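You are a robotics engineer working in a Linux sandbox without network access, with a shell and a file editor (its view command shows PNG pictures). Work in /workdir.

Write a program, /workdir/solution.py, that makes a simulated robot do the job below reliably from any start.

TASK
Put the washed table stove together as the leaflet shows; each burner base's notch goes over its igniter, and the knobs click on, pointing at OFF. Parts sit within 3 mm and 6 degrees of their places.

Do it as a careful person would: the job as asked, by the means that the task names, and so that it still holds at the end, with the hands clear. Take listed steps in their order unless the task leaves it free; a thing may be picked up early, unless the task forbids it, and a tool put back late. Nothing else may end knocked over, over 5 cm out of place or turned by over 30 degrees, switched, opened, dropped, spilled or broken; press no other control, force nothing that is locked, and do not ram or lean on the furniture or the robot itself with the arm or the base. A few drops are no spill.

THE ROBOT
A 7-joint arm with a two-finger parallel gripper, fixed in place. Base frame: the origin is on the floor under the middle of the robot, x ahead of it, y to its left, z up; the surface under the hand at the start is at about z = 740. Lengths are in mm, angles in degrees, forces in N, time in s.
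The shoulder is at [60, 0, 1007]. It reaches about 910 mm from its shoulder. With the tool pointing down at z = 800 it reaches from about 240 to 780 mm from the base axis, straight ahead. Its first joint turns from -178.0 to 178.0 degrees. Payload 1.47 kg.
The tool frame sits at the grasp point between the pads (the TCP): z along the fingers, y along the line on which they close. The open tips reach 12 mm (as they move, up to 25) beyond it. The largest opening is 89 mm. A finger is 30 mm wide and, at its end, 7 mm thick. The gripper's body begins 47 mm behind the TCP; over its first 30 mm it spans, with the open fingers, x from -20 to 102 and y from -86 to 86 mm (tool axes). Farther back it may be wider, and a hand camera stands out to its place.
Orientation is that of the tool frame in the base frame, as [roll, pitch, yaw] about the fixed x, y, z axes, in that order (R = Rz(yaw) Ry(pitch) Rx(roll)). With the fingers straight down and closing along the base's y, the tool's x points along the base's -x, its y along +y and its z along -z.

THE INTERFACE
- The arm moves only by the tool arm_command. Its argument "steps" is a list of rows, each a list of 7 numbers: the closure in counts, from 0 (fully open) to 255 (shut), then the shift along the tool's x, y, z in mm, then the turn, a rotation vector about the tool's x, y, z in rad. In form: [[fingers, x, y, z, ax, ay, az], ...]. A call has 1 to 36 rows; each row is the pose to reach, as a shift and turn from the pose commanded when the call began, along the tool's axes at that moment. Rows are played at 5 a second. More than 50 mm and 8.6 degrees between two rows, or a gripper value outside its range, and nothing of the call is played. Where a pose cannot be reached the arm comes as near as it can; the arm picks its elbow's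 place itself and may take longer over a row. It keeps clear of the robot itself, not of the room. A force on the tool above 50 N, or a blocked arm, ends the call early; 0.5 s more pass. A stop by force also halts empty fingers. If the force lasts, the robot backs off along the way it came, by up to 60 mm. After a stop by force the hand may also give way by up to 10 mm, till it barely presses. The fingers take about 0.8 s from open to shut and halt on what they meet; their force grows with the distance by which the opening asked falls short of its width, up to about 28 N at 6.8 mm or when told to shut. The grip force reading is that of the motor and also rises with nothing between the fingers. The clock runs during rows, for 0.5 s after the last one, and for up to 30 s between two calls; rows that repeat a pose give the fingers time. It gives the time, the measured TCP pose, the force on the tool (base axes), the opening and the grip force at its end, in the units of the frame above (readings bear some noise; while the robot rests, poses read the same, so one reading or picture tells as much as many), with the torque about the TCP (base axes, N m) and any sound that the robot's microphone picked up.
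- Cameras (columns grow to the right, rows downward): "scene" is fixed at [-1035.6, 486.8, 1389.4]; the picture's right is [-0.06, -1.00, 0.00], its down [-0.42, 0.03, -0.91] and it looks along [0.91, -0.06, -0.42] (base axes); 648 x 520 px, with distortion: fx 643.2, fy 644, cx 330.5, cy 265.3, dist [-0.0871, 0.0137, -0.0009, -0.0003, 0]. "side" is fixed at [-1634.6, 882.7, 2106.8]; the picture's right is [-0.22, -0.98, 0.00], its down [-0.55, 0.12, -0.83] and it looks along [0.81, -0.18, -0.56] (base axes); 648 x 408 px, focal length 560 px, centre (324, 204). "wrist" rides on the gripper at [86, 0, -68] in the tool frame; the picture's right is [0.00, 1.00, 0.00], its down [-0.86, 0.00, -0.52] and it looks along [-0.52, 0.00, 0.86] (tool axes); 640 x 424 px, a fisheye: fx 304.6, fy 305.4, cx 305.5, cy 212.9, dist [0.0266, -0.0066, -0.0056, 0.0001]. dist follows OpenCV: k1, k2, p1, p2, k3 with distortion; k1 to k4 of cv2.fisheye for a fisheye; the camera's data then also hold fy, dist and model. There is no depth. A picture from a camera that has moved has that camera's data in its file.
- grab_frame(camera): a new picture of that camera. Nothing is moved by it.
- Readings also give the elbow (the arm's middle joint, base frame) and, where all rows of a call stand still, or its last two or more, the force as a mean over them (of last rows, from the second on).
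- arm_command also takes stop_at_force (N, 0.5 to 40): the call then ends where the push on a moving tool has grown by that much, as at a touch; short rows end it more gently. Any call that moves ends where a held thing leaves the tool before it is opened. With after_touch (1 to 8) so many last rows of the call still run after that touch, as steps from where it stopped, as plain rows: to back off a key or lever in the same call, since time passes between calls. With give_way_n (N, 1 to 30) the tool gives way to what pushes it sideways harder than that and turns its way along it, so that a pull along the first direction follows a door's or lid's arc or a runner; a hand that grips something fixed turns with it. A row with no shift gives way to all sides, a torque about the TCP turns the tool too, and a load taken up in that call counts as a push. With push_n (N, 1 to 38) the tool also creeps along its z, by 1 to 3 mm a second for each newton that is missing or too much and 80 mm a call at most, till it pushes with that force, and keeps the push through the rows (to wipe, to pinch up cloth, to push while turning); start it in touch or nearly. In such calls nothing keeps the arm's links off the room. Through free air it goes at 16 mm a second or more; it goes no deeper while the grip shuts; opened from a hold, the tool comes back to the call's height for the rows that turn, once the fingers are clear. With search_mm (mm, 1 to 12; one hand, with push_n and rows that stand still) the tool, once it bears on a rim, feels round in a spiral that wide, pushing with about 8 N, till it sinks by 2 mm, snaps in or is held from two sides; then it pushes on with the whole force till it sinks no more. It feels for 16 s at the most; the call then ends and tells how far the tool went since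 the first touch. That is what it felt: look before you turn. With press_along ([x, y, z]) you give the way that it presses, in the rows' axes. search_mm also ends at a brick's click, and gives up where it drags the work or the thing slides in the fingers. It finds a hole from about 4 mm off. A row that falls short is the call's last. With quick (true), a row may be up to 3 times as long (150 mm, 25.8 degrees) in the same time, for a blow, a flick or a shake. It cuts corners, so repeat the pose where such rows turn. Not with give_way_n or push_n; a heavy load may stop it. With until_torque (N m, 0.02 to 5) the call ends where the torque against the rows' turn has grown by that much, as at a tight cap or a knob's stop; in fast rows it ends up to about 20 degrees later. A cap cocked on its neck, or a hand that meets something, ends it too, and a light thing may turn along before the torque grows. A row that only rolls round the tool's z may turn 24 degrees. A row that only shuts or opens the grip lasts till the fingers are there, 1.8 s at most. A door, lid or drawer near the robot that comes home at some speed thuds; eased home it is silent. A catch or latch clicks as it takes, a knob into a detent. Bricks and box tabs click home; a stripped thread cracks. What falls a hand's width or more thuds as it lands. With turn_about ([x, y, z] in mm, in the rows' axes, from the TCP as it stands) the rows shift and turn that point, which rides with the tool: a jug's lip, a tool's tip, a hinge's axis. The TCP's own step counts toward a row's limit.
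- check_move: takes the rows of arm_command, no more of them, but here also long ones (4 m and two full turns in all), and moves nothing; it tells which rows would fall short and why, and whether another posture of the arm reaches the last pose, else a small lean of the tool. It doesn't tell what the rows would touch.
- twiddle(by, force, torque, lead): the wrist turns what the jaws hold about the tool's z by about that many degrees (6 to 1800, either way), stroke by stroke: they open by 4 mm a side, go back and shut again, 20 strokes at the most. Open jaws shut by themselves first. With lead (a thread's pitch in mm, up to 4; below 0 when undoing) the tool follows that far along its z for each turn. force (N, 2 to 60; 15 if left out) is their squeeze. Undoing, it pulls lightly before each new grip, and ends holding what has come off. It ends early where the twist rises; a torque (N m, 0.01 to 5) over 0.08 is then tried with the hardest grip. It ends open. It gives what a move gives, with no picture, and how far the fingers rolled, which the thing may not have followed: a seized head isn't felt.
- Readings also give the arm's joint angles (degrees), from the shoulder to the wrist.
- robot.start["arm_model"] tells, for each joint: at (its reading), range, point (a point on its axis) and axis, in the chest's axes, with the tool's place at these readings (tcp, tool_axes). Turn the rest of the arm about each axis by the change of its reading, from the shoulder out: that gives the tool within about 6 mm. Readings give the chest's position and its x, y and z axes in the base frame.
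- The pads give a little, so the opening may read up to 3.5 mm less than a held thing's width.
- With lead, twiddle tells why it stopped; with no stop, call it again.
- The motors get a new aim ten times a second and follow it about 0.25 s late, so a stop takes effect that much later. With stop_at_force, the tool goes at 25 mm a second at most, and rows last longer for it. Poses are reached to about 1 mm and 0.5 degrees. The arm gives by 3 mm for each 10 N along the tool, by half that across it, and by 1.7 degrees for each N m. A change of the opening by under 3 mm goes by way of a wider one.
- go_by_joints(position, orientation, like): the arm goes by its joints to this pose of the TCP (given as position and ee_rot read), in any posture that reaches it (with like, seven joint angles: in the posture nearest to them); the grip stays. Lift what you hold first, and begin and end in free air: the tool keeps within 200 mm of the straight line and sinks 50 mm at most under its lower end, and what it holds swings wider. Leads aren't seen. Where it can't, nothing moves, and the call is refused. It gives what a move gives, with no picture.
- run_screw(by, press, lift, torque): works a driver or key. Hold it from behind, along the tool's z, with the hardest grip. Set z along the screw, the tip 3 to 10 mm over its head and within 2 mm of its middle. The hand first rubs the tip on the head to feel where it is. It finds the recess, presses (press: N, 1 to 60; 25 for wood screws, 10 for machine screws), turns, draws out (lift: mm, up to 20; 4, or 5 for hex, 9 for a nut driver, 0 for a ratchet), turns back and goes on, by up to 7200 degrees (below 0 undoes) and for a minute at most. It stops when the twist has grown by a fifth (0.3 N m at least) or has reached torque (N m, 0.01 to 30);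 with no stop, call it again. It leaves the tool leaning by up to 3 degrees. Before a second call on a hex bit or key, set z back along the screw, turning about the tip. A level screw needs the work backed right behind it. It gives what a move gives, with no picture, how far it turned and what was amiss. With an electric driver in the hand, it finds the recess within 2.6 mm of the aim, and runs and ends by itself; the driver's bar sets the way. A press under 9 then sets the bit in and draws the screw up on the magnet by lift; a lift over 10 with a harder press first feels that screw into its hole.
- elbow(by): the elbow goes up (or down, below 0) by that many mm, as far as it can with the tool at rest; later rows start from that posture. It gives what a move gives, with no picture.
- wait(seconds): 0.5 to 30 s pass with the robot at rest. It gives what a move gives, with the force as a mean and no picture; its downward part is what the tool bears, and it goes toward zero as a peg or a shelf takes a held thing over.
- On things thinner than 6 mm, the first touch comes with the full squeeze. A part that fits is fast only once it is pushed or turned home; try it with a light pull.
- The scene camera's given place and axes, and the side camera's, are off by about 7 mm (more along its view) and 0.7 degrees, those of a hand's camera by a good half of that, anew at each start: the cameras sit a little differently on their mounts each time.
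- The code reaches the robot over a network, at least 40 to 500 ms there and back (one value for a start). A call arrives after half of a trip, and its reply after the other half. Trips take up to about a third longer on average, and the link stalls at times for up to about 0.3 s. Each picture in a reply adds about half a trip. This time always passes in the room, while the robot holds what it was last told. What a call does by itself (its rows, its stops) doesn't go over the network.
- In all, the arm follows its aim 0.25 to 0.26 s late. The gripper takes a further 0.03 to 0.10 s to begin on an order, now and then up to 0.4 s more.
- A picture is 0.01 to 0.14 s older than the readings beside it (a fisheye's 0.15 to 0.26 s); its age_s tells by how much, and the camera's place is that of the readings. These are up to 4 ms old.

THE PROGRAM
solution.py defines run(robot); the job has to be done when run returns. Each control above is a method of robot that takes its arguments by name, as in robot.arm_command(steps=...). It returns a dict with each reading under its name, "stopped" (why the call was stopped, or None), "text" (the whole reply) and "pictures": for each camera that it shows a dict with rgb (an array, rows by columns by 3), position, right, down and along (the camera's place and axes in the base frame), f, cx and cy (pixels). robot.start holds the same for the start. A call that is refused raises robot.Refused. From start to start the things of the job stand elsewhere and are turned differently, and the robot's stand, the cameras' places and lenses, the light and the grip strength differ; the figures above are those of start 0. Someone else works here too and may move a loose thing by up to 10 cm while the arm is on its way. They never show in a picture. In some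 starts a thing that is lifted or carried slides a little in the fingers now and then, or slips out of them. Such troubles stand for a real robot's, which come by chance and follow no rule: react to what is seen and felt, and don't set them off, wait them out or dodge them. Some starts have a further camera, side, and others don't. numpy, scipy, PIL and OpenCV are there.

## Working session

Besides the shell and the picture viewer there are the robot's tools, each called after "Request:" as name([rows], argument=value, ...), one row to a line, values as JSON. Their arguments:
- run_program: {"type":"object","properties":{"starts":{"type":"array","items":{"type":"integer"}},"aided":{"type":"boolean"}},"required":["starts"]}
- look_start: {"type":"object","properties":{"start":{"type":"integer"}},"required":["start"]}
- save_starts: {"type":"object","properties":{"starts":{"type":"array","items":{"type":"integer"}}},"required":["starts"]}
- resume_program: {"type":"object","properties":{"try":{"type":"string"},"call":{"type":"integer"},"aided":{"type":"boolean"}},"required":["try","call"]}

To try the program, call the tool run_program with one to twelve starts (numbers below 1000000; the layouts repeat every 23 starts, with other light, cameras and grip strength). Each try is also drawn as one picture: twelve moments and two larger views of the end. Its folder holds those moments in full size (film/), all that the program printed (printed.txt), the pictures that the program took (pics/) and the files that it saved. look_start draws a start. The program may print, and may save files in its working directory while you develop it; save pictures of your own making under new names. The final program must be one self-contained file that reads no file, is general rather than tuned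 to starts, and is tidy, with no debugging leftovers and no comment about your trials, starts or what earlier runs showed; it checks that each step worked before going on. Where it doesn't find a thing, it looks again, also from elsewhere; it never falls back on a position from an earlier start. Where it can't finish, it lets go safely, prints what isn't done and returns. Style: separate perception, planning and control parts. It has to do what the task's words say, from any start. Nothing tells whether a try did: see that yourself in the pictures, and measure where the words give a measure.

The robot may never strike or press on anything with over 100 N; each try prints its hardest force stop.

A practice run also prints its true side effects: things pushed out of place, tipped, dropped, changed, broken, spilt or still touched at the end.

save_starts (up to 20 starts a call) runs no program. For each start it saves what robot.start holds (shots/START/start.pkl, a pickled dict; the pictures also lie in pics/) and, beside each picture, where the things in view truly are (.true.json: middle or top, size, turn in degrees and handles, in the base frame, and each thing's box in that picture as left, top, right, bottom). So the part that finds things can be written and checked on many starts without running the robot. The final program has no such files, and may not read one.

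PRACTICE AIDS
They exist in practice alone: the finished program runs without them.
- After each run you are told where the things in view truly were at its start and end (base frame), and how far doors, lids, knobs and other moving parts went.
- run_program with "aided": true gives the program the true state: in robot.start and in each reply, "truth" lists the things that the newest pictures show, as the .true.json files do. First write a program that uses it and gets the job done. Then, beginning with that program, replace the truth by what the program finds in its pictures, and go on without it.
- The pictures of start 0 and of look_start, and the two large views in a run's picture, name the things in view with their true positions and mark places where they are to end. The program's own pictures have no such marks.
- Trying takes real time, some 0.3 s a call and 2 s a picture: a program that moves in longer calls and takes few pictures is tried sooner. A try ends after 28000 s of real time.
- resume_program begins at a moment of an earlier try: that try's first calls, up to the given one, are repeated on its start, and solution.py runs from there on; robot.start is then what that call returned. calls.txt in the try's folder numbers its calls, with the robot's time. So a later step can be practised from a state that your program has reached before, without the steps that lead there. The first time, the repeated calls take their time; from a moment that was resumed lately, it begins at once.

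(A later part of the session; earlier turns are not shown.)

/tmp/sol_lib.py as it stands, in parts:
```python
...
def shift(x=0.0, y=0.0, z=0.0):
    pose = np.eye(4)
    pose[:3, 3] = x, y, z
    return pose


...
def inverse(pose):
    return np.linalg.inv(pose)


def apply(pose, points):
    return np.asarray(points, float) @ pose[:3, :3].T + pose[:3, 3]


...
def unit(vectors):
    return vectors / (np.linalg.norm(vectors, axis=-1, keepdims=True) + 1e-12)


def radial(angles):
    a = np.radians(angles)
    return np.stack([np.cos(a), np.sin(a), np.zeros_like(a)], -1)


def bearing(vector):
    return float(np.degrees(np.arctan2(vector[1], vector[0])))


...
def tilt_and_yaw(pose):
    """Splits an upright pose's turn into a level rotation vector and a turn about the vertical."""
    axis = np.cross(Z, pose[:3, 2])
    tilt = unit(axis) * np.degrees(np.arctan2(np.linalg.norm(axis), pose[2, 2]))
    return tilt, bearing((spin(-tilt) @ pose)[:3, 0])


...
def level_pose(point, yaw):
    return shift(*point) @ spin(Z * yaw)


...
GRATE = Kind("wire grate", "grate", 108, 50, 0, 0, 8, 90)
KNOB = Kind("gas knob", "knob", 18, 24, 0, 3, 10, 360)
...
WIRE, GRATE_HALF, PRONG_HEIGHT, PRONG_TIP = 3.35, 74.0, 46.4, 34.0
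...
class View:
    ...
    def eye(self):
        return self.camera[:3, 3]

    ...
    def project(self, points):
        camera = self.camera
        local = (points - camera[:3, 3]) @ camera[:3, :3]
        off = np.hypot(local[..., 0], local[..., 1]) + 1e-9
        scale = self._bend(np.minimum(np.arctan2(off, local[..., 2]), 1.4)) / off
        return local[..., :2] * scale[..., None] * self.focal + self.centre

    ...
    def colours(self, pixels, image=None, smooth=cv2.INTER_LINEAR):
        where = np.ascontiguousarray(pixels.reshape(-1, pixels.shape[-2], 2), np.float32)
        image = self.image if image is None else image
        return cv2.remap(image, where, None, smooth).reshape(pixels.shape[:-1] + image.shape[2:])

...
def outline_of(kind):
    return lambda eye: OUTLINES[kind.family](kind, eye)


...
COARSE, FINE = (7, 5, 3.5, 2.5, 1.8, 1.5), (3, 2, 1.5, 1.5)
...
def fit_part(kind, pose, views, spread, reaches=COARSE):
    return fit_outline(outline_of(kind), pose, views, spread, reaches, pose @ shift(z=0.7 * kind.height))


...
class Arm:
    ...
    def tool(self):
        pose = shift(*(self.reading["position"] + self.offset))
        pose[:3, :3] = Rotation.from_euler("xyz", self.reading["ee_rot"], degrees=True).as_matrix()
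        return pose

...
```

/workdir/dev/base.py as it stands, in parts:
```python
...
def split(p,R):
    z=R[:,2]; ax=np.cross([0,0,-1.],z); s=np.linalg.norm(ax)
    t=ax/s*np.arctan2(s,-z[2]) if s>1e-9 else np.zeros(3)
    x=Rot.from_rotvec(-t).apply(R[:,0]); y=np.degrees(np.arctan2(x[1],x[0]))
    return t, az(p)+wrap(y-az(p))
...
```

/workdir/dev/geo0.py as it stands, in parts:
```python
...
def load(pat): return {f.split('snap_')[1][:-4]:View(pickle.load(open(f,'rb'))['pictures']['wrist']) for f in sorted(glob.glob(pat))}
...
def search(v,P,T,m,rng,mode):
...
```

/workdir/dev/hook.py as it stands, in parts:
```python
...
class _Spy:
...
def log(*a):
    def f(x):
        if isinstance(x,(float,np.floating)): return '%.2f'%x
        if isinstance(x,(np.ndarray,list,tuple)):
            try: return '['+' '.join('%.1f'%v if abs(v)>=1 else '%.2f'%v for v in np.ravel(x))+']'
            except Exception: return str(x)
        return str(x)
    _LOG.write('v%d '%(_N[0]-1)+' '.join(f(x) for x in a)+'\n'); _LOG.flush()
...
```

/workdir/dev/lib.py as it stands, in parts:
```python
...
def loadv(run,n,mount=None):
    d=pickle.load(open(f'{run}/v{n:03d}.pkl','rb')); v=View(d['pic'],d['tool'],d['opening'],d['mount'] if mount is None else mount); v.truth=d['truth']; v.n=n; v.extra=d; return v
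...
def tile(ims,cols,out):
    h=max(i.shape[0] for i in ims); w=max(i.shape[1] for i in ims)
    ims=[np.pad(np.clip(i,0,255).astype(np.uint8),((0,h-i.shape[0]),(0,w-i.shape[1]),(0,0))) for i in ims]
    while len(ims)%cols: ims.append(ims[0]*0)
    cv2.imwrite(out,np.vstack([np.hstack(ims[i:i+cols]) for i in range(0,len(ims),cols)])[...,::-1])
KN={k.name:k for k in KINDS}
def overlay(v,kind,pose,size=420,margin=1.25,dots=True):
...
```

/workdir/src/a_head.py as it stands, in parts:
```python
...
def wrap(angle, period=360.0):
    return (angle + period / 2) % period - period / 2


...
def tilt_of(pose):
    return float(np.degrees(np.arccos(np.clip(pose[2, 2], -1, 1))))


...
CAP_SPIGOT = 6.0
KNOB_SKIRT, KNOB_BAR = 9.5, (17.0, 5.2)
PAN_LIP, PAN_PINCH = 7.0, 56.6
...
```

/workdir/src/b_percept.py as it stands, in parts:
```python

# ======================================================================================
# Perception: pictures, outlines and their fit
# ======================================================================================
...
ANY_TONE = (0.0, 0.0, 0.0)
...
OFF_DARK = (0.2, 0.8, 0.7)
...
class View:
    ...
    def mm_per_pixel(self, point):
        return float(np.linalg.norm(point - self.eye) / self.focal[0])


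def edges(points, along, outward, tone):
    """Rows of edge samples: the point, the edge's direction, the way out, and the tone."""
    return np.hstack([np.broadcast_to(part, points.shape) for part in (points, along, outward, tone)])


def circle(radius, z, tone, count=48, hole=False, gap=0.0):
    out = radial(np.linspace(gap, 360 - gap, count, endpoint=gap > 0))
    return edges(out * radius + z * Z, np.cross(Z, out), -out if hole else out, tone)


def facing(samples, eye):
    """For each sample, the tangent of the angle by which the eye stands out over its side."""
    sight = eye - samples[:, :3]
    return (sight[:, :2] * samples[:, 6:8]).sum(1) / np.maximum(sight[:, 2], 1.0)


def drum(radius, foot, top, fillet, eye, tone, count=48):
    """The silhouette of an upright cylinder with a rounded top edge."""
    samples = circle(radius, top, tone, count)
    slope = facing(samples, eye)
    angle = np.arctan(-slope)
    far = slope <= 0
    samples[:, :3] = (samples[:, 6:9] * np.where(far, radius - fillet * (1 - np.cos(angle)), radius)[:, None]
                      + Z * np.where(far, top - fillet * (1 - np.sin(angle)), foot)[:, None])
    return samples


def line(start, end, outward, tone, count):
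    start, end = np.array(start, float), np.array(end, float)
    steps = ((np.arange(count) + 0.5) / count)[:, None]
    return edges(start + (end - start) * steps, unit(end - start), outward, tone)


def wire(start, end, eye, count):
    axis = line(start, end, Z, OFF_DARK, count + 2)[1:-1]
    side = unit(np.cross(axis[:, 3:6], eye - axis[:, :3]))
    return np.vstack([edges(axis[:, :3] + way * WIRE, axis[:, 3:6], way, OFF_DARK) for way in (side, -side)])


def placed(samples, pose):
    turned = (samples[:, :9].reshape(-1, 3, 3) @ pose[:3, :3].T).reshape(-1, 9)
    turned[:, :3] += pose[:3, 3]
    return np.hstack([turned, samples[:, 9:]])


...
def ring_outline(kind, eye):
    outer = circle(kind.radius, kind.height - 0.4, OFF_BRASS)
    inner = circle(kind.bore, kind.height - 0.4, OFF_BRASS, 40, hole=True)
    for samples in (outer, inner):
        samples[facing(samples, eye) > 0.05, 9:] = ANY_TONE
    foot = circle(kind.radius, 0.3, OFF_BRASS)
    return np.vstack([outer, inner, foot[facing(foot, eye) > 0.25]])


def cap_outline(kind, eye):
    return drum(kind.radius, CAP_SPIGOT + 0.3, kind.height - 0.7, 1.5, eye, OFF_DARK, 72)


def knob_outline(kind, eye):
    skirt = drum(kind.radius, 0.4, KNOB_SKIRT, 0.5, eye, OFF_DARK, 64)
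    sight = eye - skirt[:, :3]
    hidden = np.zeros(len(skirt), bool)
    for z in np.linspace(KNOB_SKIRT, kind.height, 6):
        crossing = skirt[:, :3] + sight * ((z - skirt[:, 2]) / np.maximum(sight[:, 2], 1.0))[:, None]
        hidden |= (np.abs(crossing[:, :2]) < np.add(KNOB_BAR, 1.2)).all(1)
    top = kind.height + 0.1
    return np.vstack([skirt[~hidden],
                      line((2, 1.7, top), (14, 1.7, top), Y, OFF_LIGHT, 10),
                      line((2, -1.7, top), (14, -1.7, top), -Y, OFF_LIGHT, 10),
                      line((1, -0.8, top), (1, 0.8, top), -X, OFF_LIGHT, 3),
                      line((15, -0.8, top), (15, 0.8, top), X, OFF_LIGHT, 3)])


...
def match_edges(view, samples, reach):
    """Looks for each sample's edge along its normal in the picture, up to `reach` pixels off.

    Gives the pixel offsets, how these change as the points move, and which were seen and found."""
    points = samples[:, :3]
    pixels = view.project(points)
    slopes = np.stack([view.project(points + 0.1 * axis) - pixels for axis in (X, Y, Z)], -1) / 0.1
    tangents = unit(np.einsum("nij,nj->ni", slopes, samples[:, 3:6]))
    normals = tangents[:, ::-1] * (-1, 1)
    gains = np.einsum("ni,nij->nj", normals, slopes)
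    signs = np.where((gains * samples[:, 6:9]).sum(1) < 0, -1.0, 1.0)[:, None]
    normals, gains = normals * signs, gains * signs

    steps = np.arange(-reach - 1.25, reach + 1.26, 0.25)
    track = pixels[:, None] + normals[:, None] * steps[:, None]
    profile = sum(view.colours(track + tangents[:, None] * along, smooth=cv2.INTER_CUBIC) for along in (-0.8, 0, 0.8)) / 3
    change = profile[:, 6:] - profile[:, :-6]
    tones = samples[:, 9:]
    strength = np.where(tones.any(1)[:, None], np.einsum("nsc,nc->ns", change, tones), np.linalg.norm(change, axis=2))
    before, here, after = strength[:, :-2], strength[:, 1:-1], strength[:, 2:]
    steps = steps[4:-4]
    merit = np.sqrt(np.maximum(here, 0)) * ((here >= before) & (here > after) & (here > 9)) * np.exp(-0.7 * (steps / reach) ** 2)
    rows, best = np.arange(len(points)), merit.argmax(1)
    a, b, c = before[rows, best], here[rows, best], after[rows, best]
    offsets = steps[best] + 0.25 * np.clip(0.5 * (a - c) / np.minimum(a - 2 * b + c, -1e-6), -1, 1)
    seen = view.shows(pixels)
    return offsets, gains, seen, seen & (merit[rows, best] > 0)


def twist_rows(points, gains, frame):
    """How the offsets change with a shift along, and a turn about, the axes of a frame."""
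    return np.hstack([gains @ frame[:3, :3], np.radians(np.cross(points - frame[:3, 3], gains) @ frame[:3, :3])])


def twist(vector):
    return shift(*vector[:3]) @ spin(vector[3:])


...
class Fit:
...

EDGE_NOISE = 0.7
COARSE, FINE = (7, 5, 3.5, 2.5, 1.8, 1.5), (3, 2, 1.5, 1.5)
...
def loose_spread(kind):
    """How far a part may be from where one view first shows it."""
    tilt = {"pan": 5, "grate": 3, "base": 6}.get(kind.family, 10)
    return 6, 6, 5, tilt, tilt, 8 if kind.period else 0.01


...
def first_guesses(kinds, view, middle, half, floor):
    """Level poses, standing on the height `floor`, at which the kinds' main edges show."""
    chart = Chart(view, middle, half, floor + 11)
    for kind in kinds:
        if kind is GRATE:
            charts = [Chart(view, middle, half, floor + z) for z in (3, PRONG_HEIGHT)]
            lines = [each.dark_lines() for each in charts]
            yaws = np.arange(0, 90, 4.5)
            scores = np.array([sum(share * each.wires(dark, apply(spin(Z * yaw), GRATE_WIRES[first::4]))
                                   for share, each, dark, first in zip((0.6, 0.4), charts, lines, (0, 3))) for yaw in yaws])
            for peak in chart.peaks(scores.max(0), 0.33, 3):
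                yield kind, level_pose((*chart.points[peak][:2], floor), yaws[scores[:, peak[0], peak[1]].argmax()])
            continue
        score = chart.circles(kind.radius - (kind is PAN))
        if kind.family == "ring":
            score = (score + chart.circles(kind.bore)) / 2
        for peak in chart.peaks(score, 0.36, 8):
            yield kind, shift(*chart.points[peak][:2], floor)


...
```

View /workdir/pics/show.png

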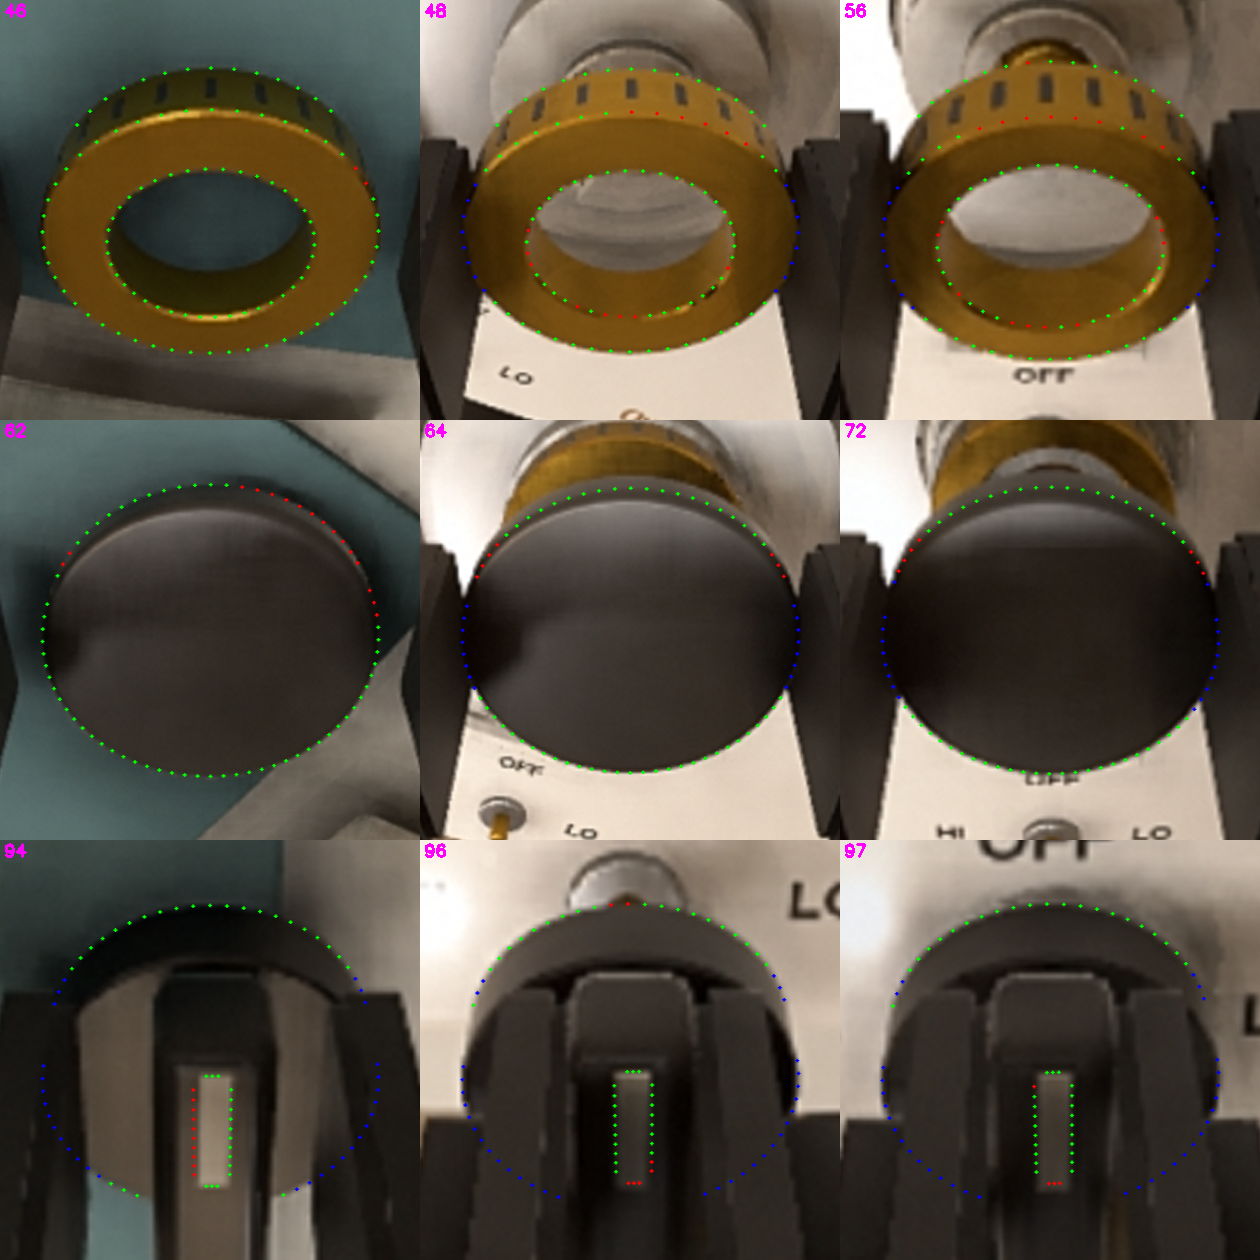

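```bash
cd /workdir/dev && cat > t7.py <<'EOF'
from lib import *
import re
def sets():
    for run in sorted(glob.glob('/workdir/runs/012_*')):
        L=open(run+'/log.txt').read().split('\n'); top=float(re.search(r'stove \[\S+ \S+ (\S+)\]',[l for l in L if ' stove ' in l][0]).group(1))
        F=pickle.load(open(run+'/fits.pkl','rb'))
        for i,(name,k,ns,a,pose) in enumerate(F):
            if name=='fit_part' and i+2<len(F) and F[i+1][0]=='fit_held' and F[i+1][2][0]==ns[1]+1 and F[i+2][2][0]==ns[1]+2:
                yield run,top,KN[k],ns,a,pose
if __name__=='__main__':
  P={}
  for run,top,k,ns,a,pose in sets():
    fl=min((top-66,top-58),key=lambda z:abs(z-pose[2,3]))
    if k is GRATE: continue
    v0,v1,v2,v3,v4=[loadv(run,n) for n in (ns[0],ns[1],ns[1]+1,ns[1]+2,min(ns[1]+3,ns[1]+3))]
    mid=apply(pose,Z*k.height*.7); p=level_pose((*mid[:2],fl),tilt_and_yaw(pose)[1])
    p=fit_part(k,p,[v0],(3,3,.01,.01,.01,3 if k.period else .01),FINE).pose
    for v,q in ((v2,p),(v3,v3.tool@inverse(v2.tool)@p),(v4,v4.tool@inverse(v2.tool)@p)):
        e=apply(inverse(q),v.eye); th=bearing(e)+np.linspace(-25,25,21); out=[]
        zs=np.arange(-3,k.height+5,.2)
        near=apply(q,radial(th)[None]*k.radius+zs[:,None,None]*Z); c=v.colours(v.project(near),smooth=cv2.INTER_CUBIC).mean(1)
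        g=np.linalg.norm(c[4:]-c[:-4],axis=1); pk=[(zs[i+2],g[i]*np.sign((c[i+4]-c[i]).sum())) for i in range(1,len(g)-1) if g[i]>g[i-1] and g[i]>=g[i+1] and g[i]>7]
        far=apply(q,-radial(th)[None]*k.radius+zs[:,None,None]*Z); c=v.colours(v.project(far),smooth=cv2.INTER_CUBIC).mean(1)
        g=np.linalg.norm(c[4:]-c[:-4],axis=1); i=np.argmax(g*(zs[2:-2]>7))
        P.setdefault(k.name,[]).append('%s v%d far %.1f near '%(run[-2:],v.n,zs[i+2])+' '.join('%.1f(%d)'%x for x in pk))
  for k,l in P.items():
    if any(w in k for w in sys.argv[1:]): print(k); print('\n'.join('  '+x for x in l))
EOF
python3 t7.py cap ring
```

```text
large flame ring
  t0 v46 far 12.8 near 1.8(-37) 12.6(76) 14.0(-55)
  t0 v47 far 12.4 near 1.8(-16) 12.4(81) 13.8(-64)
  t0 v48 far 12.4 near 1.8(25) 4.4(-10) 9.6(10) 14.0(-30)
  t3 v46 far 11.6 near 0.6(-37) 11.4(100) 13.0(-77)
  t3 v47 far 11.8 near 0.6(-20) 11.4(102) 13.0(-89)
  t3 v48 far 11.4 near 0.0(20) 2.8(-10) 8.0(8) 11.0(10) 12.6(-38)
small flame ring
  t0 v54 far 11.6 near 0.4(-32) 8.0(12) 11.2(11) 12.6(-20)
  t0 v55 far 11.6 near 0.2(18) 3.0(-11) 8.0(12) 10.8(-7) 12.6(-26)
  t0 v56 far 11.6 near -0.2(26) 2.8(-11) 8.0(13) 12.4(-34)
  t3 v54 far 12.0 near 0.6(-7) 11.6(60)
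  t3 v55 far 7.8 near 2.0(-19) 12.4(46) 14.0(-16)
  t3 v56 far 13.0 near -1.8(8) -0.2(-7) 1.4(17) 4.0(-11) 9.6(11) 13.8(-31)
  t5 v48 far 11.8 near 
  t5 v49 far 11.8 near 0.4(-18) 3.0(-7) 8.2(11) 11.2(15) 12.8(-39)
  t5 v50 far 11.8 near 5.2(-26) 7.2(-36)
large burner cap
  t0 v62 far 13.0 near 1.4(-9) 2.0(-9) 17.0(46)
  t0 v63 far 13.0 near 7.4(9) 12.8(-8) 16.6(40)
  t0 v64 far 13.0 near 6.8(23) 12.4(-10) 16.4(49)
  t3 v62 far 12.4 near 0.0(-7) 6.4(-8) 16.2(38) 18.2(-9)
  t3 v63 far 13.0 near 12.2(-11) 16.6(39)
  t3 v64 far 12.8 near 6.6(25) 12.0(-13) 16.4(49)
  t5 v53 far 13.4 near 1.2(-12) 1.8(-12) 2.6(-11) 3.2(-11) 3.8(-10) 7.2(7) 15.8(41) 17.2(-32)
  t5 v54 far 13.0 near 7.2(14) 15.6(35) 17.2(-30)
  t5 v55 far 12.8 near 2.4(-17) 4.4(9) 7.6(-11) 13.0(-8) 15.4(48) 17.0(-41)
small burner cap
  t0 v70 far 13.6 near 
  t0 v71 far 17.6 near 15.0(-28) 17.0(-8)
  t0 v72 far 17.2 near 16.8(10)
  t3 v70 far 13.0 near 7.4(19) 13.0(-11) 17.8(21)
  t3 v71 far 13.2 near 7.2(18) 12.8(-12) 17.6(22)
  t3 v72 far 12.8 near -1.2(23) 5.2(-14) 12.4(-12) 17.2(38)
  t5 v61 far 13.6 near 12.4(7) 15.2(20)
  t5 v62 far 13.2 near 6.6(-28) 15.0(14)
  t5 v63 far 13.2 near 6.8(-22) 12.6(-7) 16.2(-12)
```

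```bash
cd /workdir/dev && python3 - <<'EOF'
p='/workdir/src/b_percept.py'; s=open(p).read()
old=s[s.index("def drum("):s.index("def line(")]
s=s.replace(old,'''def drum(radius, foot, top, fillet, eye, tone, count=48, foot_fillet=0.0):
    """The silhouette of an upright cylinder with rounded edges."""
    samples = circle(radius, top, tone, count)
    slope = facing(samples, eye)
    angle, far = np.arctan(np.abs(slope)), slope <= 0
    inward = np.where(far, fillet, foot_fillet) * (1 - np.cos(angle))
    z = np.where(far, top - fillet * (1 - np.sin(angle)), foot + foot_fillet * (1 - np.sin(angle)))
    samples[:, :3] = samples[:, 6:9] * (radius - inward)[:, None] + Z * z[:, None]
    return samples


''')
old=s[s.index("def cap_outline("):s.index("def knob_outline(")]
s=s.replace(old,'''def cap_outline(kind, eye):
    rim = drum(kind.radius, CAP_SPIGOT, kind.height - 0.1, 1.5, eye, OFF_DARK, 72, 1.5)
    rim[facing(rim, eye) > 0.2, 9:] = ANY_TONE
    return rim


''')
s=s.replace("line((2, 1.7, top), (14, 1.7, top)","line((2, 1.55, top), (14, 1.55, top)").replace("line((2, -1.7, top), (14, -1.7, top)","line((2, -1.55, top), (14, -1.55, top)")
open(p,'w').write(s)
p='/workdir/src/a_head.py'; s=open(p).read()
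s=s.replace("KNOB_SKIRT, KNOB_BAR = 9.5, (17.0, 5.2)","KNOB_SKIRT, KNOB_BAR = 9.5, (17.0, 6.0)")
open(p,'w').write(s)
EOF
cat > t8.py <<'EOF'
from t7 import *
for run,top,k,ns,a,pose in sets():
    fl=min((top-66,top-58),key=lambda z:abs(z-pose[2,3]))
    if tilt_of(pose)>3 and k is GRATE: continue
    V=[loadv(run,n) for n in (ns[0],ns[1],ns[1]+1)]
    mid=apply(pose,Z*k.height*.7); p=level_pose((*mid[:2],fl),tilt_and_yaw(pose)[1])
    F=[fit_part(k,p,[v],(3,3,.01,.01,.01,3 if k.period else .01),FINE) for v in V]
    R=V[2].tool[:3,:3].T; j=fit_part(k,p,V,(3,3,3,3,3,3 if k.period else .01),FINE)
    print(run[-2:],k.name[:16].ljust(16),ns[0],'  '.join('%5.2f %5.2f s%.2f'%(*(R@(f.pose[:3,3]-F[0].pose[:3,3]))[:2],f.support) for f in F[1:]),'| s0 %.2f joint z %.2f t %.1f s %.2f'%(F[0].support,j.pose[2,3]-fl,tilt_of(j.pose),j.support), 'yaw %.1f %.1f'%tuple(wrap(bearing(f.pose[:3,0])-bearing(F[0].pose[:3,0])) for f in F[1:]) if k.period else '')
EOF
python3 t8.py
cat > t9.py <<'EOF'
from lib import *
v=loadv('/workdir/runs/012_start0',84); mid=np.array([631,222,773.])
for half in (138,200):
  for k,p in first_guesses([GRATE],v,mid,half,748):
    reaches=np.maximum(np.array((4, 3, 2, 1.5, 1, 1)) / v.mm_per_pixel(p[:3, 3]), 1.5).round(1)
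    f=fit_part(k,p,[v],loose_spread(k),reaches); print(half,p[:3,3],f.pose[:3,3],f.support,f.seen)
print([t for t in v.truth if 'grate' in t['name']])
EOF
python3 t9.py
```

```text
t0 drip pan         12  0.08  0.61 s0.76  -0.14  0.43 s0.61 | s0 0.89 joint z 1.03 t 0.4 s 0.85 
t0 drip pan         20 -0.68 -0.24 s0.94  -0.68 -0.31 s0.89 | s0 0.99 joint z 0.80 t 0.2 s 0.92 
t0 large burner bas 28  0.19  0.27 s0.96   0.03  0.21 s0.85 | s0 0.96 joint z 0.08 t 0.3 s 0.85 yaw 0.1 0.2
t0 small burner bas 36 -0.16  0.26 s1.00  -0.20  0.05 s0.95 | s0 0.97 joint z 0.37 t 0.2 s 0.90 yaw 0.2 0.2
t0 large flame ring 44 -0.18 -0.26 s1.00  -1.00  0.02 s0.97 | s0 0.99 joint z 0.65 t 0.3 s 0.82 
t0 small flame ring 52  0.41  0.25 s0.93   0.14  0.46 s0.91 | s0 0.98 joint z -0.12 t 0.7 s 0.84 
t0 large burner cap 60 -0.11  0.35 s0.86  -0.16  0.30 s0.82 | s0 1.00 joint z 0.16 t 0.5 s 0.79 
t0 small burner cap 68 -0.14 -0.27 s0.78   0.02  0.00 s0.00 | s0 1.00 joint z 0.15 t 0.9 s 0.00 
t0 wire grate       76  0.11 -0.25 s0.95  -0.17 -0.49 s0.88 | s0 0.96 joint z 0.33 t 0.1 s 0.81 yaw -0.0 0.1
t0 gas knob         86 -0.41  0.00 s1.00  -1.12  0.44 s0.51 | s0 1.00 joint z 1.18 t 0.3 s 0.51 yaw -0.7 -0.2
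t3 drip pan         12 -0.17  0.06 s0.94  -0.27 -0.42 s0.95 | s0 0.93 joint z 0.55 t 0.1 s 0.92 
t3 drip pan         20 -0.56  0.22 s0.94  -0.60  0.45 s0.94 | s0 0.93 joint z 0.98 t 0.2 s 0.95 
t3 large burner bas 28  0.95  0.06 s0.93   0.17  0.15 s0.94 | s0 0.95 joint z -0.06 t 0.3 s 0.54 yaw 0.1 0.1
t3 small burner bas 36 -0.02 -0.45 s0.98  -0.16  0.04 s0.94 | s0 0.97 joint z 0.42 t 0.3 s 0.90 yaw -0.0 -0.1
t3 large flame ring 44  0.51  0.26 s1.00  -0.04  0.13 s0.95 | s0 1.00 joint z -0.25 t 0.3 s 0.86 
t3 small flame ring 52 -0.06  0.23 s0.93  -0.46  0.00 s0.75 | s0 0.99 joint z 0.24 t 0.4 s 0.75 
t3 large burner cap 60  0.53 -0.27 s0.83   0.47  0.15 s0.85 | s0 1.00 joint z -0.65 t 0.4 s 0.83 
t3 small burner cap 68  0.16 -0.20 s0.88  -0.03  0.27 s0.83 | s0 0.99 joint z -0.09 t 0.4 s 0.82 
t3 wire grate       76 -0.16  0.08 s0.95  -0.25  0.05 s0.88 | s0 0.95 joint z 0.12 t 0.0 s 0.89 yaw 0.0 -0.0
t3 wire grate       84 -0.20  0.30 s0.88  -0.09  0.53 s0.80 | s0 0.94 joint z 0.21 t 0.1 s 0.80 yaw -0.0 -0.1
t3 gas knob         92 -0.14 -0.41 s0.86  -0.14  0.37 s0.86 | s0 1.00 joint z 0.74 t 1.3 s 0.70 yaw 0.7 0.0
t3 gas knob         100 -0.42  0.30 s0.90  -0.41  0.24 s0.92 | s0 0.93 joint z 0.88 t 0.6 s 0.90 yaw -0.7 -0.2
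t5 drip pan         12  0.06  0.68 s0.93  -0.05 -0.04 s0.83 | s0 0.85 joint z 0.44 t 0.3 s 0.81 
t5 drip pan         20 -0.56  0.03 s0.85  -0.51  0.18 s0.81 | s0 0.92 joint z 0.53 t 0.2 s 0.86 
t5 large burner bas 28 -0.19  0.12 s1.00  -0.21  0.07 s0.94 | s0 1.00 joint z 0.38 t 0.2 s 0.98 yaw -0.2 -0.2
t5 small burner bas 36 -0.01  0.28 s0.95  -0.33  0.26 s0.86 | s0 0.99 joint z 0.40 t 0.1 s 0.83 yaw -0.2 -0.2
t5 small flame ring 46  0.16 -0.01 s0.96  -0.05  0.44 s0.24 | s0 0.97 joint z -0.19 t 0.7 s 0.26 
t5 large burner cap 51 -0.08  0.56 s0.89  -0.27  0.27 s0.85 | s0 1.00 joint z 0.16 t 0.2 s 0.85 
t5 small burner cap 59  0.30  0.23 s0.67   0.44  0.02 s0.60 | s0 0.97 joint z -0.21 t 1.1 s 0.56 
t5 wire grate       67 -0.17 -0.22 s0.87  -0.44 -0.38 s0.77 | s0 0.96 joint z 0.34 t 0.1 s 0.75 yaw 0.0 -0.0
t5 gas knob         77 -0.01  0.04 s0.98  -0.39  0.91 s0.94 | s0 0.96 joint z 0.33 t 0.5 s 0.35 yaw -0.3 0.1
t5 gas knob         85 -0.54  0.52 s0.89  -0.42  0.23 s0.92 | s0 0.76 joint z 0.84 t 0.9 s 0.75 yaw 0.4 0.8
138 [631.75 220.25 748.  ] [632.11 221.53 745.81] 0.5416666666666666 1.0
200 [632.25 220.75 748.  ] [632.08 221.57 745.99] 0.5555555555555556 1.0
[{'name': 'wire grate', 'centre': [239.0, 549.0, 831.0], 'size': [155.0, 155.0, 50.0], 'yaw': -135.0, 'tilt': 0, 'foot_top_z': [806.0, 855.0]}, {'name': 'wire grate', 'centre': [632.0, 223.0, 773.0], 'size': [155.0, 155.0, 50.0], 'yaw': -47.0, 'tilt': 0, 'foot_top_z': [748.0, 797.0]}]
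```

```bash
cd /workdir/dev && cat >> t9.py <<'EOF'
print(tilt_of(f.pose), v.mm_per_pixel(p[:3,3]))
g=fit_part(k,p,[v],(3,3,.1,.1,.1,3),COARSE); print(g.pose[:3,3],g.support)
tile([overlay(v,GRATE,f.pose,700,1.1),overlay(v,GRATE,g.pose,700,1.1)],2,'/workdir/pics/show.png')
EOF
python3 t9.py | tail -n 2
```

```text
1.720891641706243 0.798075973836969
[632.45 220.28 748.  ] 0.4583333333333333
```

View /workdir/pics/show.png

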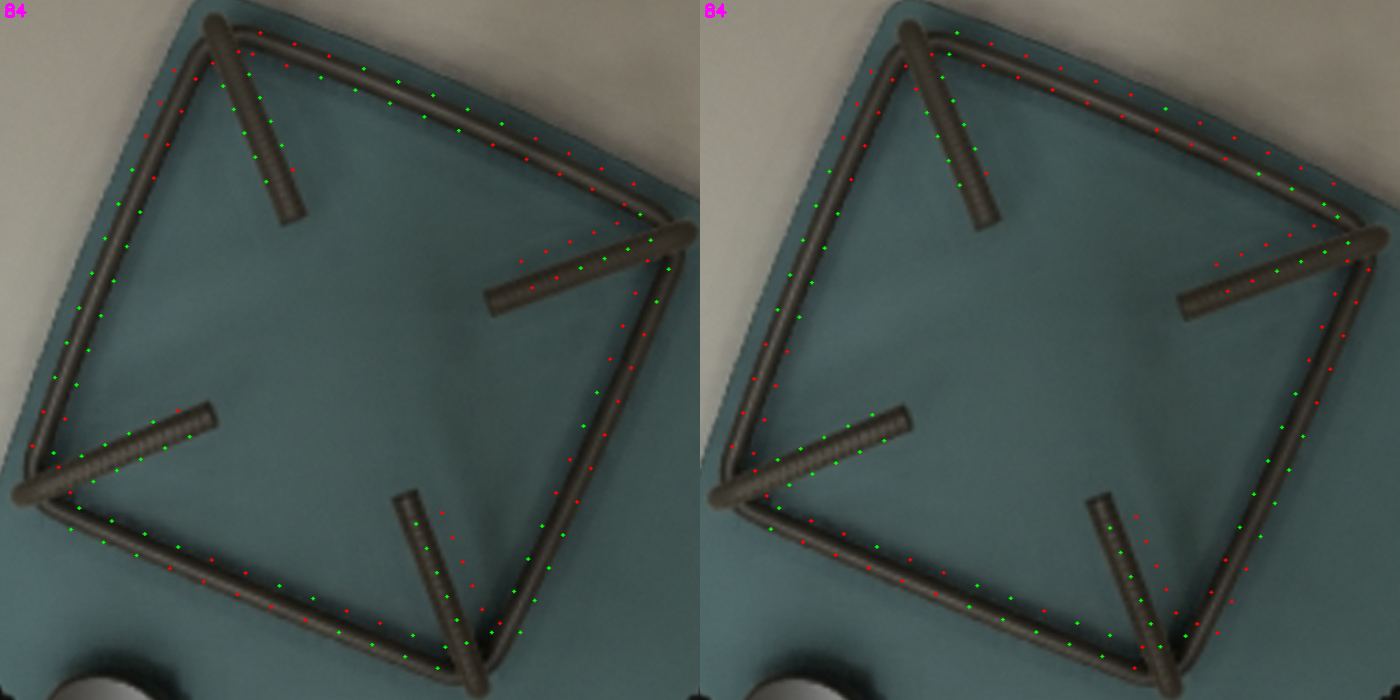

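```bash
cd /workdir/dev && python3 - <<'EOF'
p='/workdir/src/b_percept.py'; s=open(p).read()
s=s.replace('''def edges(points, along, outward, tone):
    """Rows of edge samples: the point, the edge's direction, the way out, and the tone."""
    return np.hstack([np.broadcast_to(part, points.shape) for part in (points, along, outward, tone)])
''','''def edges(points, along, outward, tone, across=0.0):
    """Rows of edge samples: the point, the edge's direction, the way out, the tone, and for
    the side of a wire or a stripe how far it is across to the other side."""
    columns = [np.broadcast_to(part, points.shape) for part in (points, along, outward, tone)]
    return np.hstack(columns + [np.full((len(points), 1), across)])
''')
s=s.replace('''def line(start, end, outward, tone, count):''','''def line(start, end, outward, tone, count, across=0.0):''')
s=s.replace("unit(end - start), outward, tone)","unit(end - start), outward, tone, across)")
s=s.replace("axis[:, 3:6], way, OFF_DARK) for way","axis[:, 3:6], way, OFF_DARK, 2 * WIRE) for way")
s=s.replace("> 0.05, 9:] = ANY_TONE","> 0.05, 9:12] = ANY_TONE").replace("> 0.2, 9:] = ANY_TONE","> 0.2, 9:12] = ANY_TONE")
old=s[s.index("    steps = np.arange(-reach - 1.25"):s.index("    before, here, after =")]
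s=s.replace(old,'''    steps = np.arange(-reach - 1.25, reach + 1.26, 0.25)
    tones, paired = samples[:, 9:12], samples[:, 12] > 0

    def change_at(middles):
        track = middles[:, None] + normals[:, None] * steps[:, None]
        profile = sum(view.colours(track + tangents[:, None] * along, smooth=cv2.INTER_CUBIC) for along in (-0.8, 0, 0.8)) / 3
        return profile[:, 6:] - profile[:, :-6]

    change = change_at(pixels)
    strength = np.where(tones.any(1)[:, None], np.einsum("nsc,nc->ns", change, tones), np.linalg.norm(change, axis=2))
    if paired.any():
        opposite = -np.einsum("nsc,nc->ns", change_at(view.project(points - samples[:, 6:9] * samples[:, 12:])), tones)
        opposite = cv2.dilate(np.maximum(opposite, 0), np.ones((1, 5), np.uint8))
        strength[paired] = np.sqrt(np.maximum(strength, 0) * opposite)[paired]
''')
old=s[s.index("EDGE_NOISE = 0.7"):s.index("# ======================================================================================\n# Perception: finding the stove")]
s=s.replace(old,'''EDGE_NOISE, VIEW_PLAY = 0.7, 0.15
COARSE, FINE = (7, 5, 3.5, 2.5, 1.8, 1.5), (3, 2, 1.5, 1.5)


def fit_outline(outline, start, views, spread, reaches=COARSE, frame=None, mount_spread=None):
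    """Fits a pose to the edges in some views, each of which may be a little off by itself.

    `spread` tells how far the pose may be from `start`, as a shift along and a turn about the
    axes of `frame`. With `mount_spread` the camera's mount is corrected in the same fit."""
    frame = start if frame is None else frame
    inside = inverse(frame) @ start
    spread = np.r_[spread, mount_spread or np.ones(6), np.full(3 * len(views), VIEW_PLAY)]
    state = np.zeros(len(spread))
    pose, mount = start, views[0].mount.copy()

    def measure(index, reach):
        view, there = views[index], shift(*state[12 + 3 * index:15 + 3 * index]) @ pose
        samples = placed(outline(apply(inverse(there), view.eye)), there)
        return (samples[:, :3],) + match_edges(view, samples, reach)

    for reach in reaches:
        rows, targets = [], []
        for index, view in enumerate(views):
            points, offsets, gains, _, found = measure(index, reach)
            block = np.zeros((len(points), len(spread)))
            block[:, :6] = twist_rows(points, gains, frame @ shift(*state[:3]))
            block[:, 12 + 3 * index:15 + 3 * index] = gains
            if mount_spread:
                block[:, 6:12] = -twist_rows(points, gains, view.camera)
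            rows.append(block[found])
            targets.append(offsets[found])
        rows, targets = np.vstack(rows), np.concatenate(targets)
        step = np.zeros(len(spread))
        for scale in (0.7 * reach, 0.45 * reach, 0.3 * reach, 0.3 * reach):
            weights = 1 / (1 + ((targets - rows @ step) / scale) ** 2) ** 1.5 / max(EDGE_NOISE, 0.4 * reach) ** 2
            step = np.linalg.solve(rows.T @ (rows * weights[:, None]) + np.diag(spread ** -2),
                                   rows.T @ (weights * targets) - state / spread ** 2)
        state += step
        pose = frame @ twist(state[:6]) @ inside
        if mount_spread:
            views[0].mount[:] = mount @ twist(state[6:12])

    supports, shares = [], []
    for index in range(len(views)):
        _, offsets, _, seen, found = measure(index, 1.5)
        shares.append(seen.mean())
        if seen.sum() >= 12:
            supports.append((found & (np.abs(offsets) < 1.0)).sum() / seen.sum())
    return Fit(pose, min(supports, default=0.0), max(shares))


''')
s=s.replace("yaws = np.arange(0, 90, 4.5)","yaws = np.arange(0, 90, 3.0)")
open(p,'w').write(s)
EOF
python3 t9.py | cut -c1-100; python3 t8.py | awk '{print}' | cut -c1-22,58-110 | paste - -
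```

```text
138 [633.  221.5 748. ] [630.55 222.29 748.24] 0.9305555555555556 1.0
200 [632.25 220.75 748.  ] [630.56 222.29 748.24] 0.9305555555555556 1.0
[{'name': 'wire grate', 'centre': [239.0, 549.0, 831.0], 'size': [155.0, 155.0, 50.0], 'yaw': -135.0
0.12288122005996258 0.798075973836969
[630.56 222.27 748.03] 0.9444444444444444
t0 drip pan         1268 | s0 0.91 joint z 1.06 t 0.3 s 0.85 	t0 drip pan         2095 | s0 0.99 joint z 0.65 t 0.1 s 0.93 
t0 large burner bas 2886 | s0 0.95 joint z 0.26 t 0.1 s 0.86 yaw 0.1 0.1	t0 small burner bas 3695 | s0 0.97 joint z 0.41 t 0.2 s 0.91 yaw 0.2 0.2
t0 large flame ring 4497 | s0 0.99 joint z 0.36 t 0.2 s 0.94 	t0 small flame ring 5290 | s0 0.98 joint z -0.22 t 0.7 s 0.87 
t0 large burner cap 6082 | s0 1.00 joint z 0.11 t 0.2 s 0.82 	t0 small burner cap 6800 | s0 1.00 joint z 0.06 t 1.0 s 0.00 
t0 wire grate       7693 | s0 0.96 joint z 0.32 t 0.1 s 0.92 yaw -0.0 0.0	t0 gas knob         8651 | s0 1.00 joint z 1.23 t 0.3 s 0.51 yaw -0.7 -0.2
t3 drip pan         1293 | s0 0.93 joint z 0.44 t 0.1 s 0.95 	t3 drip pan         2098 | s0 0.95 joint z 0.85 t 0.1 s 0.95 
t3 large burner bas 2892 | s0 0.95 joint z 0.11 t 0.1 s 0.92 yaw 0.1 -0.0	t3 small burner bas 3693 | s0 0.96 joint z 0.49 t 0.1 s 0.89 yaw -0.1 -0.1
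t3 large flame ring 4494 | s0 1.00 joint z -0.35 t 0.3 s 0.97 	t3 small flame ring 5276 | s0 0.99 joint z 0.06 t 0.3 s 0.75 
t3 large burner cap 6085 | s0 1.00 joint z -0.50 t 0.2 s 0.83 	t3 small burner cap 6883 | s0 0.99 joint z -0.19 t 0.5 s 0.83 
t3 wire grate       7692 | s0 0.96 joint z 0.13 t 0.1 s 0.94 yaw 0.1 -0.0	t3 wire grate       8489 | s0 0.96 joint z 0.22 t 0.1 s 0.88 yaw -0.1 0.0
t3 gas knob         9286 | s0 1.00 joint z 1.16 t 0.6 s 1.00 yaw 0.9 0.2	t3 gas knob         10.92 | s0 0.94 joint z 1.16 t 0.5 s 0.92 yaw -0.7 -0.2
t5 drip pan         1292 | s0 0.84 joint z 0.21 t 0.4 s 0.88 	t5 drip pan         2089 | s0 0.93 joint z 0.44 t 0.2 s 0.92 
t5 large burner bas 2898 | s0 1.00 joint z 0.59 t 0.0 s 0.99 yaw -0.2 -0.2	t5 small burner bas 3683 | s0 0.98 joint z 0.51 t 0.1 s 0.84 yaw -0.2 -0.1
t5 small flame ring 4624 | s0 0.91 joint z -0.33 t 0.9 s 0.25 	t5 large burner cap 5185 | s0 1.00 joint z 0.03 t 0.4 s 0.86 
t5 small burner cap 5960 | s0 0.97 joint z -0.18 t 1.0 s 0.56 	t5 wire grate       6785 | s0 0.96 joint z 0.34 t 0.0 s 0.84 yaw 0.0 -0.0
t5 gas knob         7794 | s0 0.97 joint z 0.56 t 0.2 s 0.92 yaw -0.3 0.1	t5 gas knob         8592 | s0 0.78 joint z 0.97 t 0.4 s 0.94 yaw 0.4 0.8
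```

```bash
cd /workdir/dev && cat > t10.py <<'EOF'
from t7 import *
D={}
for si,(run,top,k,ns,a,pose) in enumerate(sets()):
    if k is GRATE: continue
    fl=min((top-66,top-58),key=lambda z:abs(z-pose[2,3]))
    V=[loadv(run,n) for n in (ns[0],ns[1],ns[1]+1)]
    mid=apply(pose,Z*k.height*.7); p=level_pose((*mid[:2],fl),tilt_and_yaw(pose)[1])
    f=fit_part(k,p,V,(3,3,.01,.01,.01,3 if k.period else .01),FINE); p=f.pose
    for v in V:
        e=apply(inverse(p),v.eye); L=outline_of(k)(e); S=placed(L,p); off,g,seen,found=match_edges(v,S,2.5)
        if found.mean()<.4: continue
        r=np.hypot(L[:,0],L[:,1]); rad=(L[:,:2]*L[:,6:8]).sum(1)/np.maximum(r,1e-6); fc=facing(L,e)
        for i in np.nonzero(found)[0]:
            if k is KNOB: key='stripe side' if L[i,2]>20 and abs(L[i,7])>.5 else 'stripe end%+d'%L[i,6] if L[i,2]>20 else 'skirt '+('near' if fc[i]>0 else 'far')
            elif abs(rad[i])<.95: key='notch'
            else: key='r%.0f z%.0f %s'%(r[i],L[i,2]//5*5,'wall seen' if fc[i]>0 else 'silh')
            D.setdefault(k.name,[]).append((key,si,off[i],g[i]@S[i,6:9],g[i,2],g[i,0],g[i,1]))
for k,R in D.items():
    keys=sorted({r[0] for r in R}); ss=sorted({r[1] for r in R}); A=np.zeros((len(R),2*len(keys)+2*len(ss))); y=np.array([r[2] for r in R])
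    for i,r in enumerate(R):
        j=2*keys.index(r[0]); A[i,j:j+2]=r[3:5]; j=2*len(keys)+2*ss.index(r[1]); A[i,j:j+2]=r[5:7]
    w=np.ones(len(y))
    for _ in range(6):
        x=np.linalg.solve(A.T@(A*w[:,None])+np.eye(A.shape[1])*1,A.T@(w*y)); w=1/(1+((y-A@x)/.7)**2)
    print(k,' | '.join('%s: out %.2f dz %.2f'%(q,x[2*j],x[2*j+1]) for j,q in enumerate(keys)))
EOF
python3 t10.py
cat > t11.py <<'EOF'
from lib import *
ims=[]
for run,n in (('012_start0',88),('012_start5',48),('012_start5',61),('012_start5',35),('012_start5',70),('012_start5',50)):
    v=loadv('/workdir/runs/'+run,n); im=v.image.astype(np.uint8).copy(); cv2.putText(im,str(n),(4,16),0,0.55,(255,0,255),2); ims.append(im)
tile(ims,2,'/workdir/pics/show.png')
EOF
python3 t11.py
```

```text
drip pan r27 z0 silh: out 0.06 dz 0.85 | r27 z0 wall seen: out 0.08 dz 0.76 | r57 z10 silh: out 0.17 dz 0.24 | r57 z10 wall seen: out 0.11 dz 0.27 | r59 z10 silh: out 0.25 dz 0.48 | r59 z10 wall seen: out 0.11 dz 0.84
large burner base notch: out -0.02 dz -0.16 | r11 z15 silh: out -0.17 dz 0.27 | r11 z15 wall seen: out -0.19 dz -0.45 | r22 z10 silh: out -0.54 dz 0.23 | r22 z10 wall seen: out -0.31 dz 0.46 | r29 z10 silh: out 0.11 dz 0.03 | r29 z10 wall seen: out 0.25 dz 0.22
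small burner base notch: out -0.01 dz 0.25 | r16 z10 silh: out -0.69 dz 1.68 | r23 z10 silh: out 0.05 dz 0.31 | r23 z10 wall seen: out 0.06 dz 0.39 | r8 z15 silh: out -0.17 dz 0.58 | r8 z15 wall seen: out -0.27 dz -0.69
large flame ring r16 z10 silh: out 0.04 dz 0.60 | r16 z10 wall seen: out -0.06 dz -0.24 | r27 z0 wall seen: out 0.12 dz 1.17 | r27 z10 silh: out -0.10 dz 0.32 | r27 z10 wall seen: out 0.18 dz 0.44
small flame ring r14 z10 silh: out 0.01 dz 0.28 | r14 z10 wall seen: out -0.24 dz -0.49 | r21 z0 wall seen: out 0.06 dz 0.49 | r21 z10 silh: out -0.12 dz 0.19 | r21 z10 wall seen: out -0.16 dz -0.35
large burner cap r28 z10 silh: out -0.42 dz 0.41 | r29 z10 silh: out -0.05 dz 0.00 | r29 z5 wall seen: out -0.37 dz -0.83
small burner cap r22 z10 silh: out 0.17 dz -0.46 | r23 z10 silh: out -0.05 dz 0.14 | r23 z5 wall seen: out -0.42 dz -1.24
gas knob skirt far: out 0.18 dz 0.40 | skirt near: out -0.21 dz -0.06 | stripe end+1: out 0.23 dz 0.59 | stripe end-1: out 0.01 dz 0.97 | stripe side: out -0.01 dz 1.03
```

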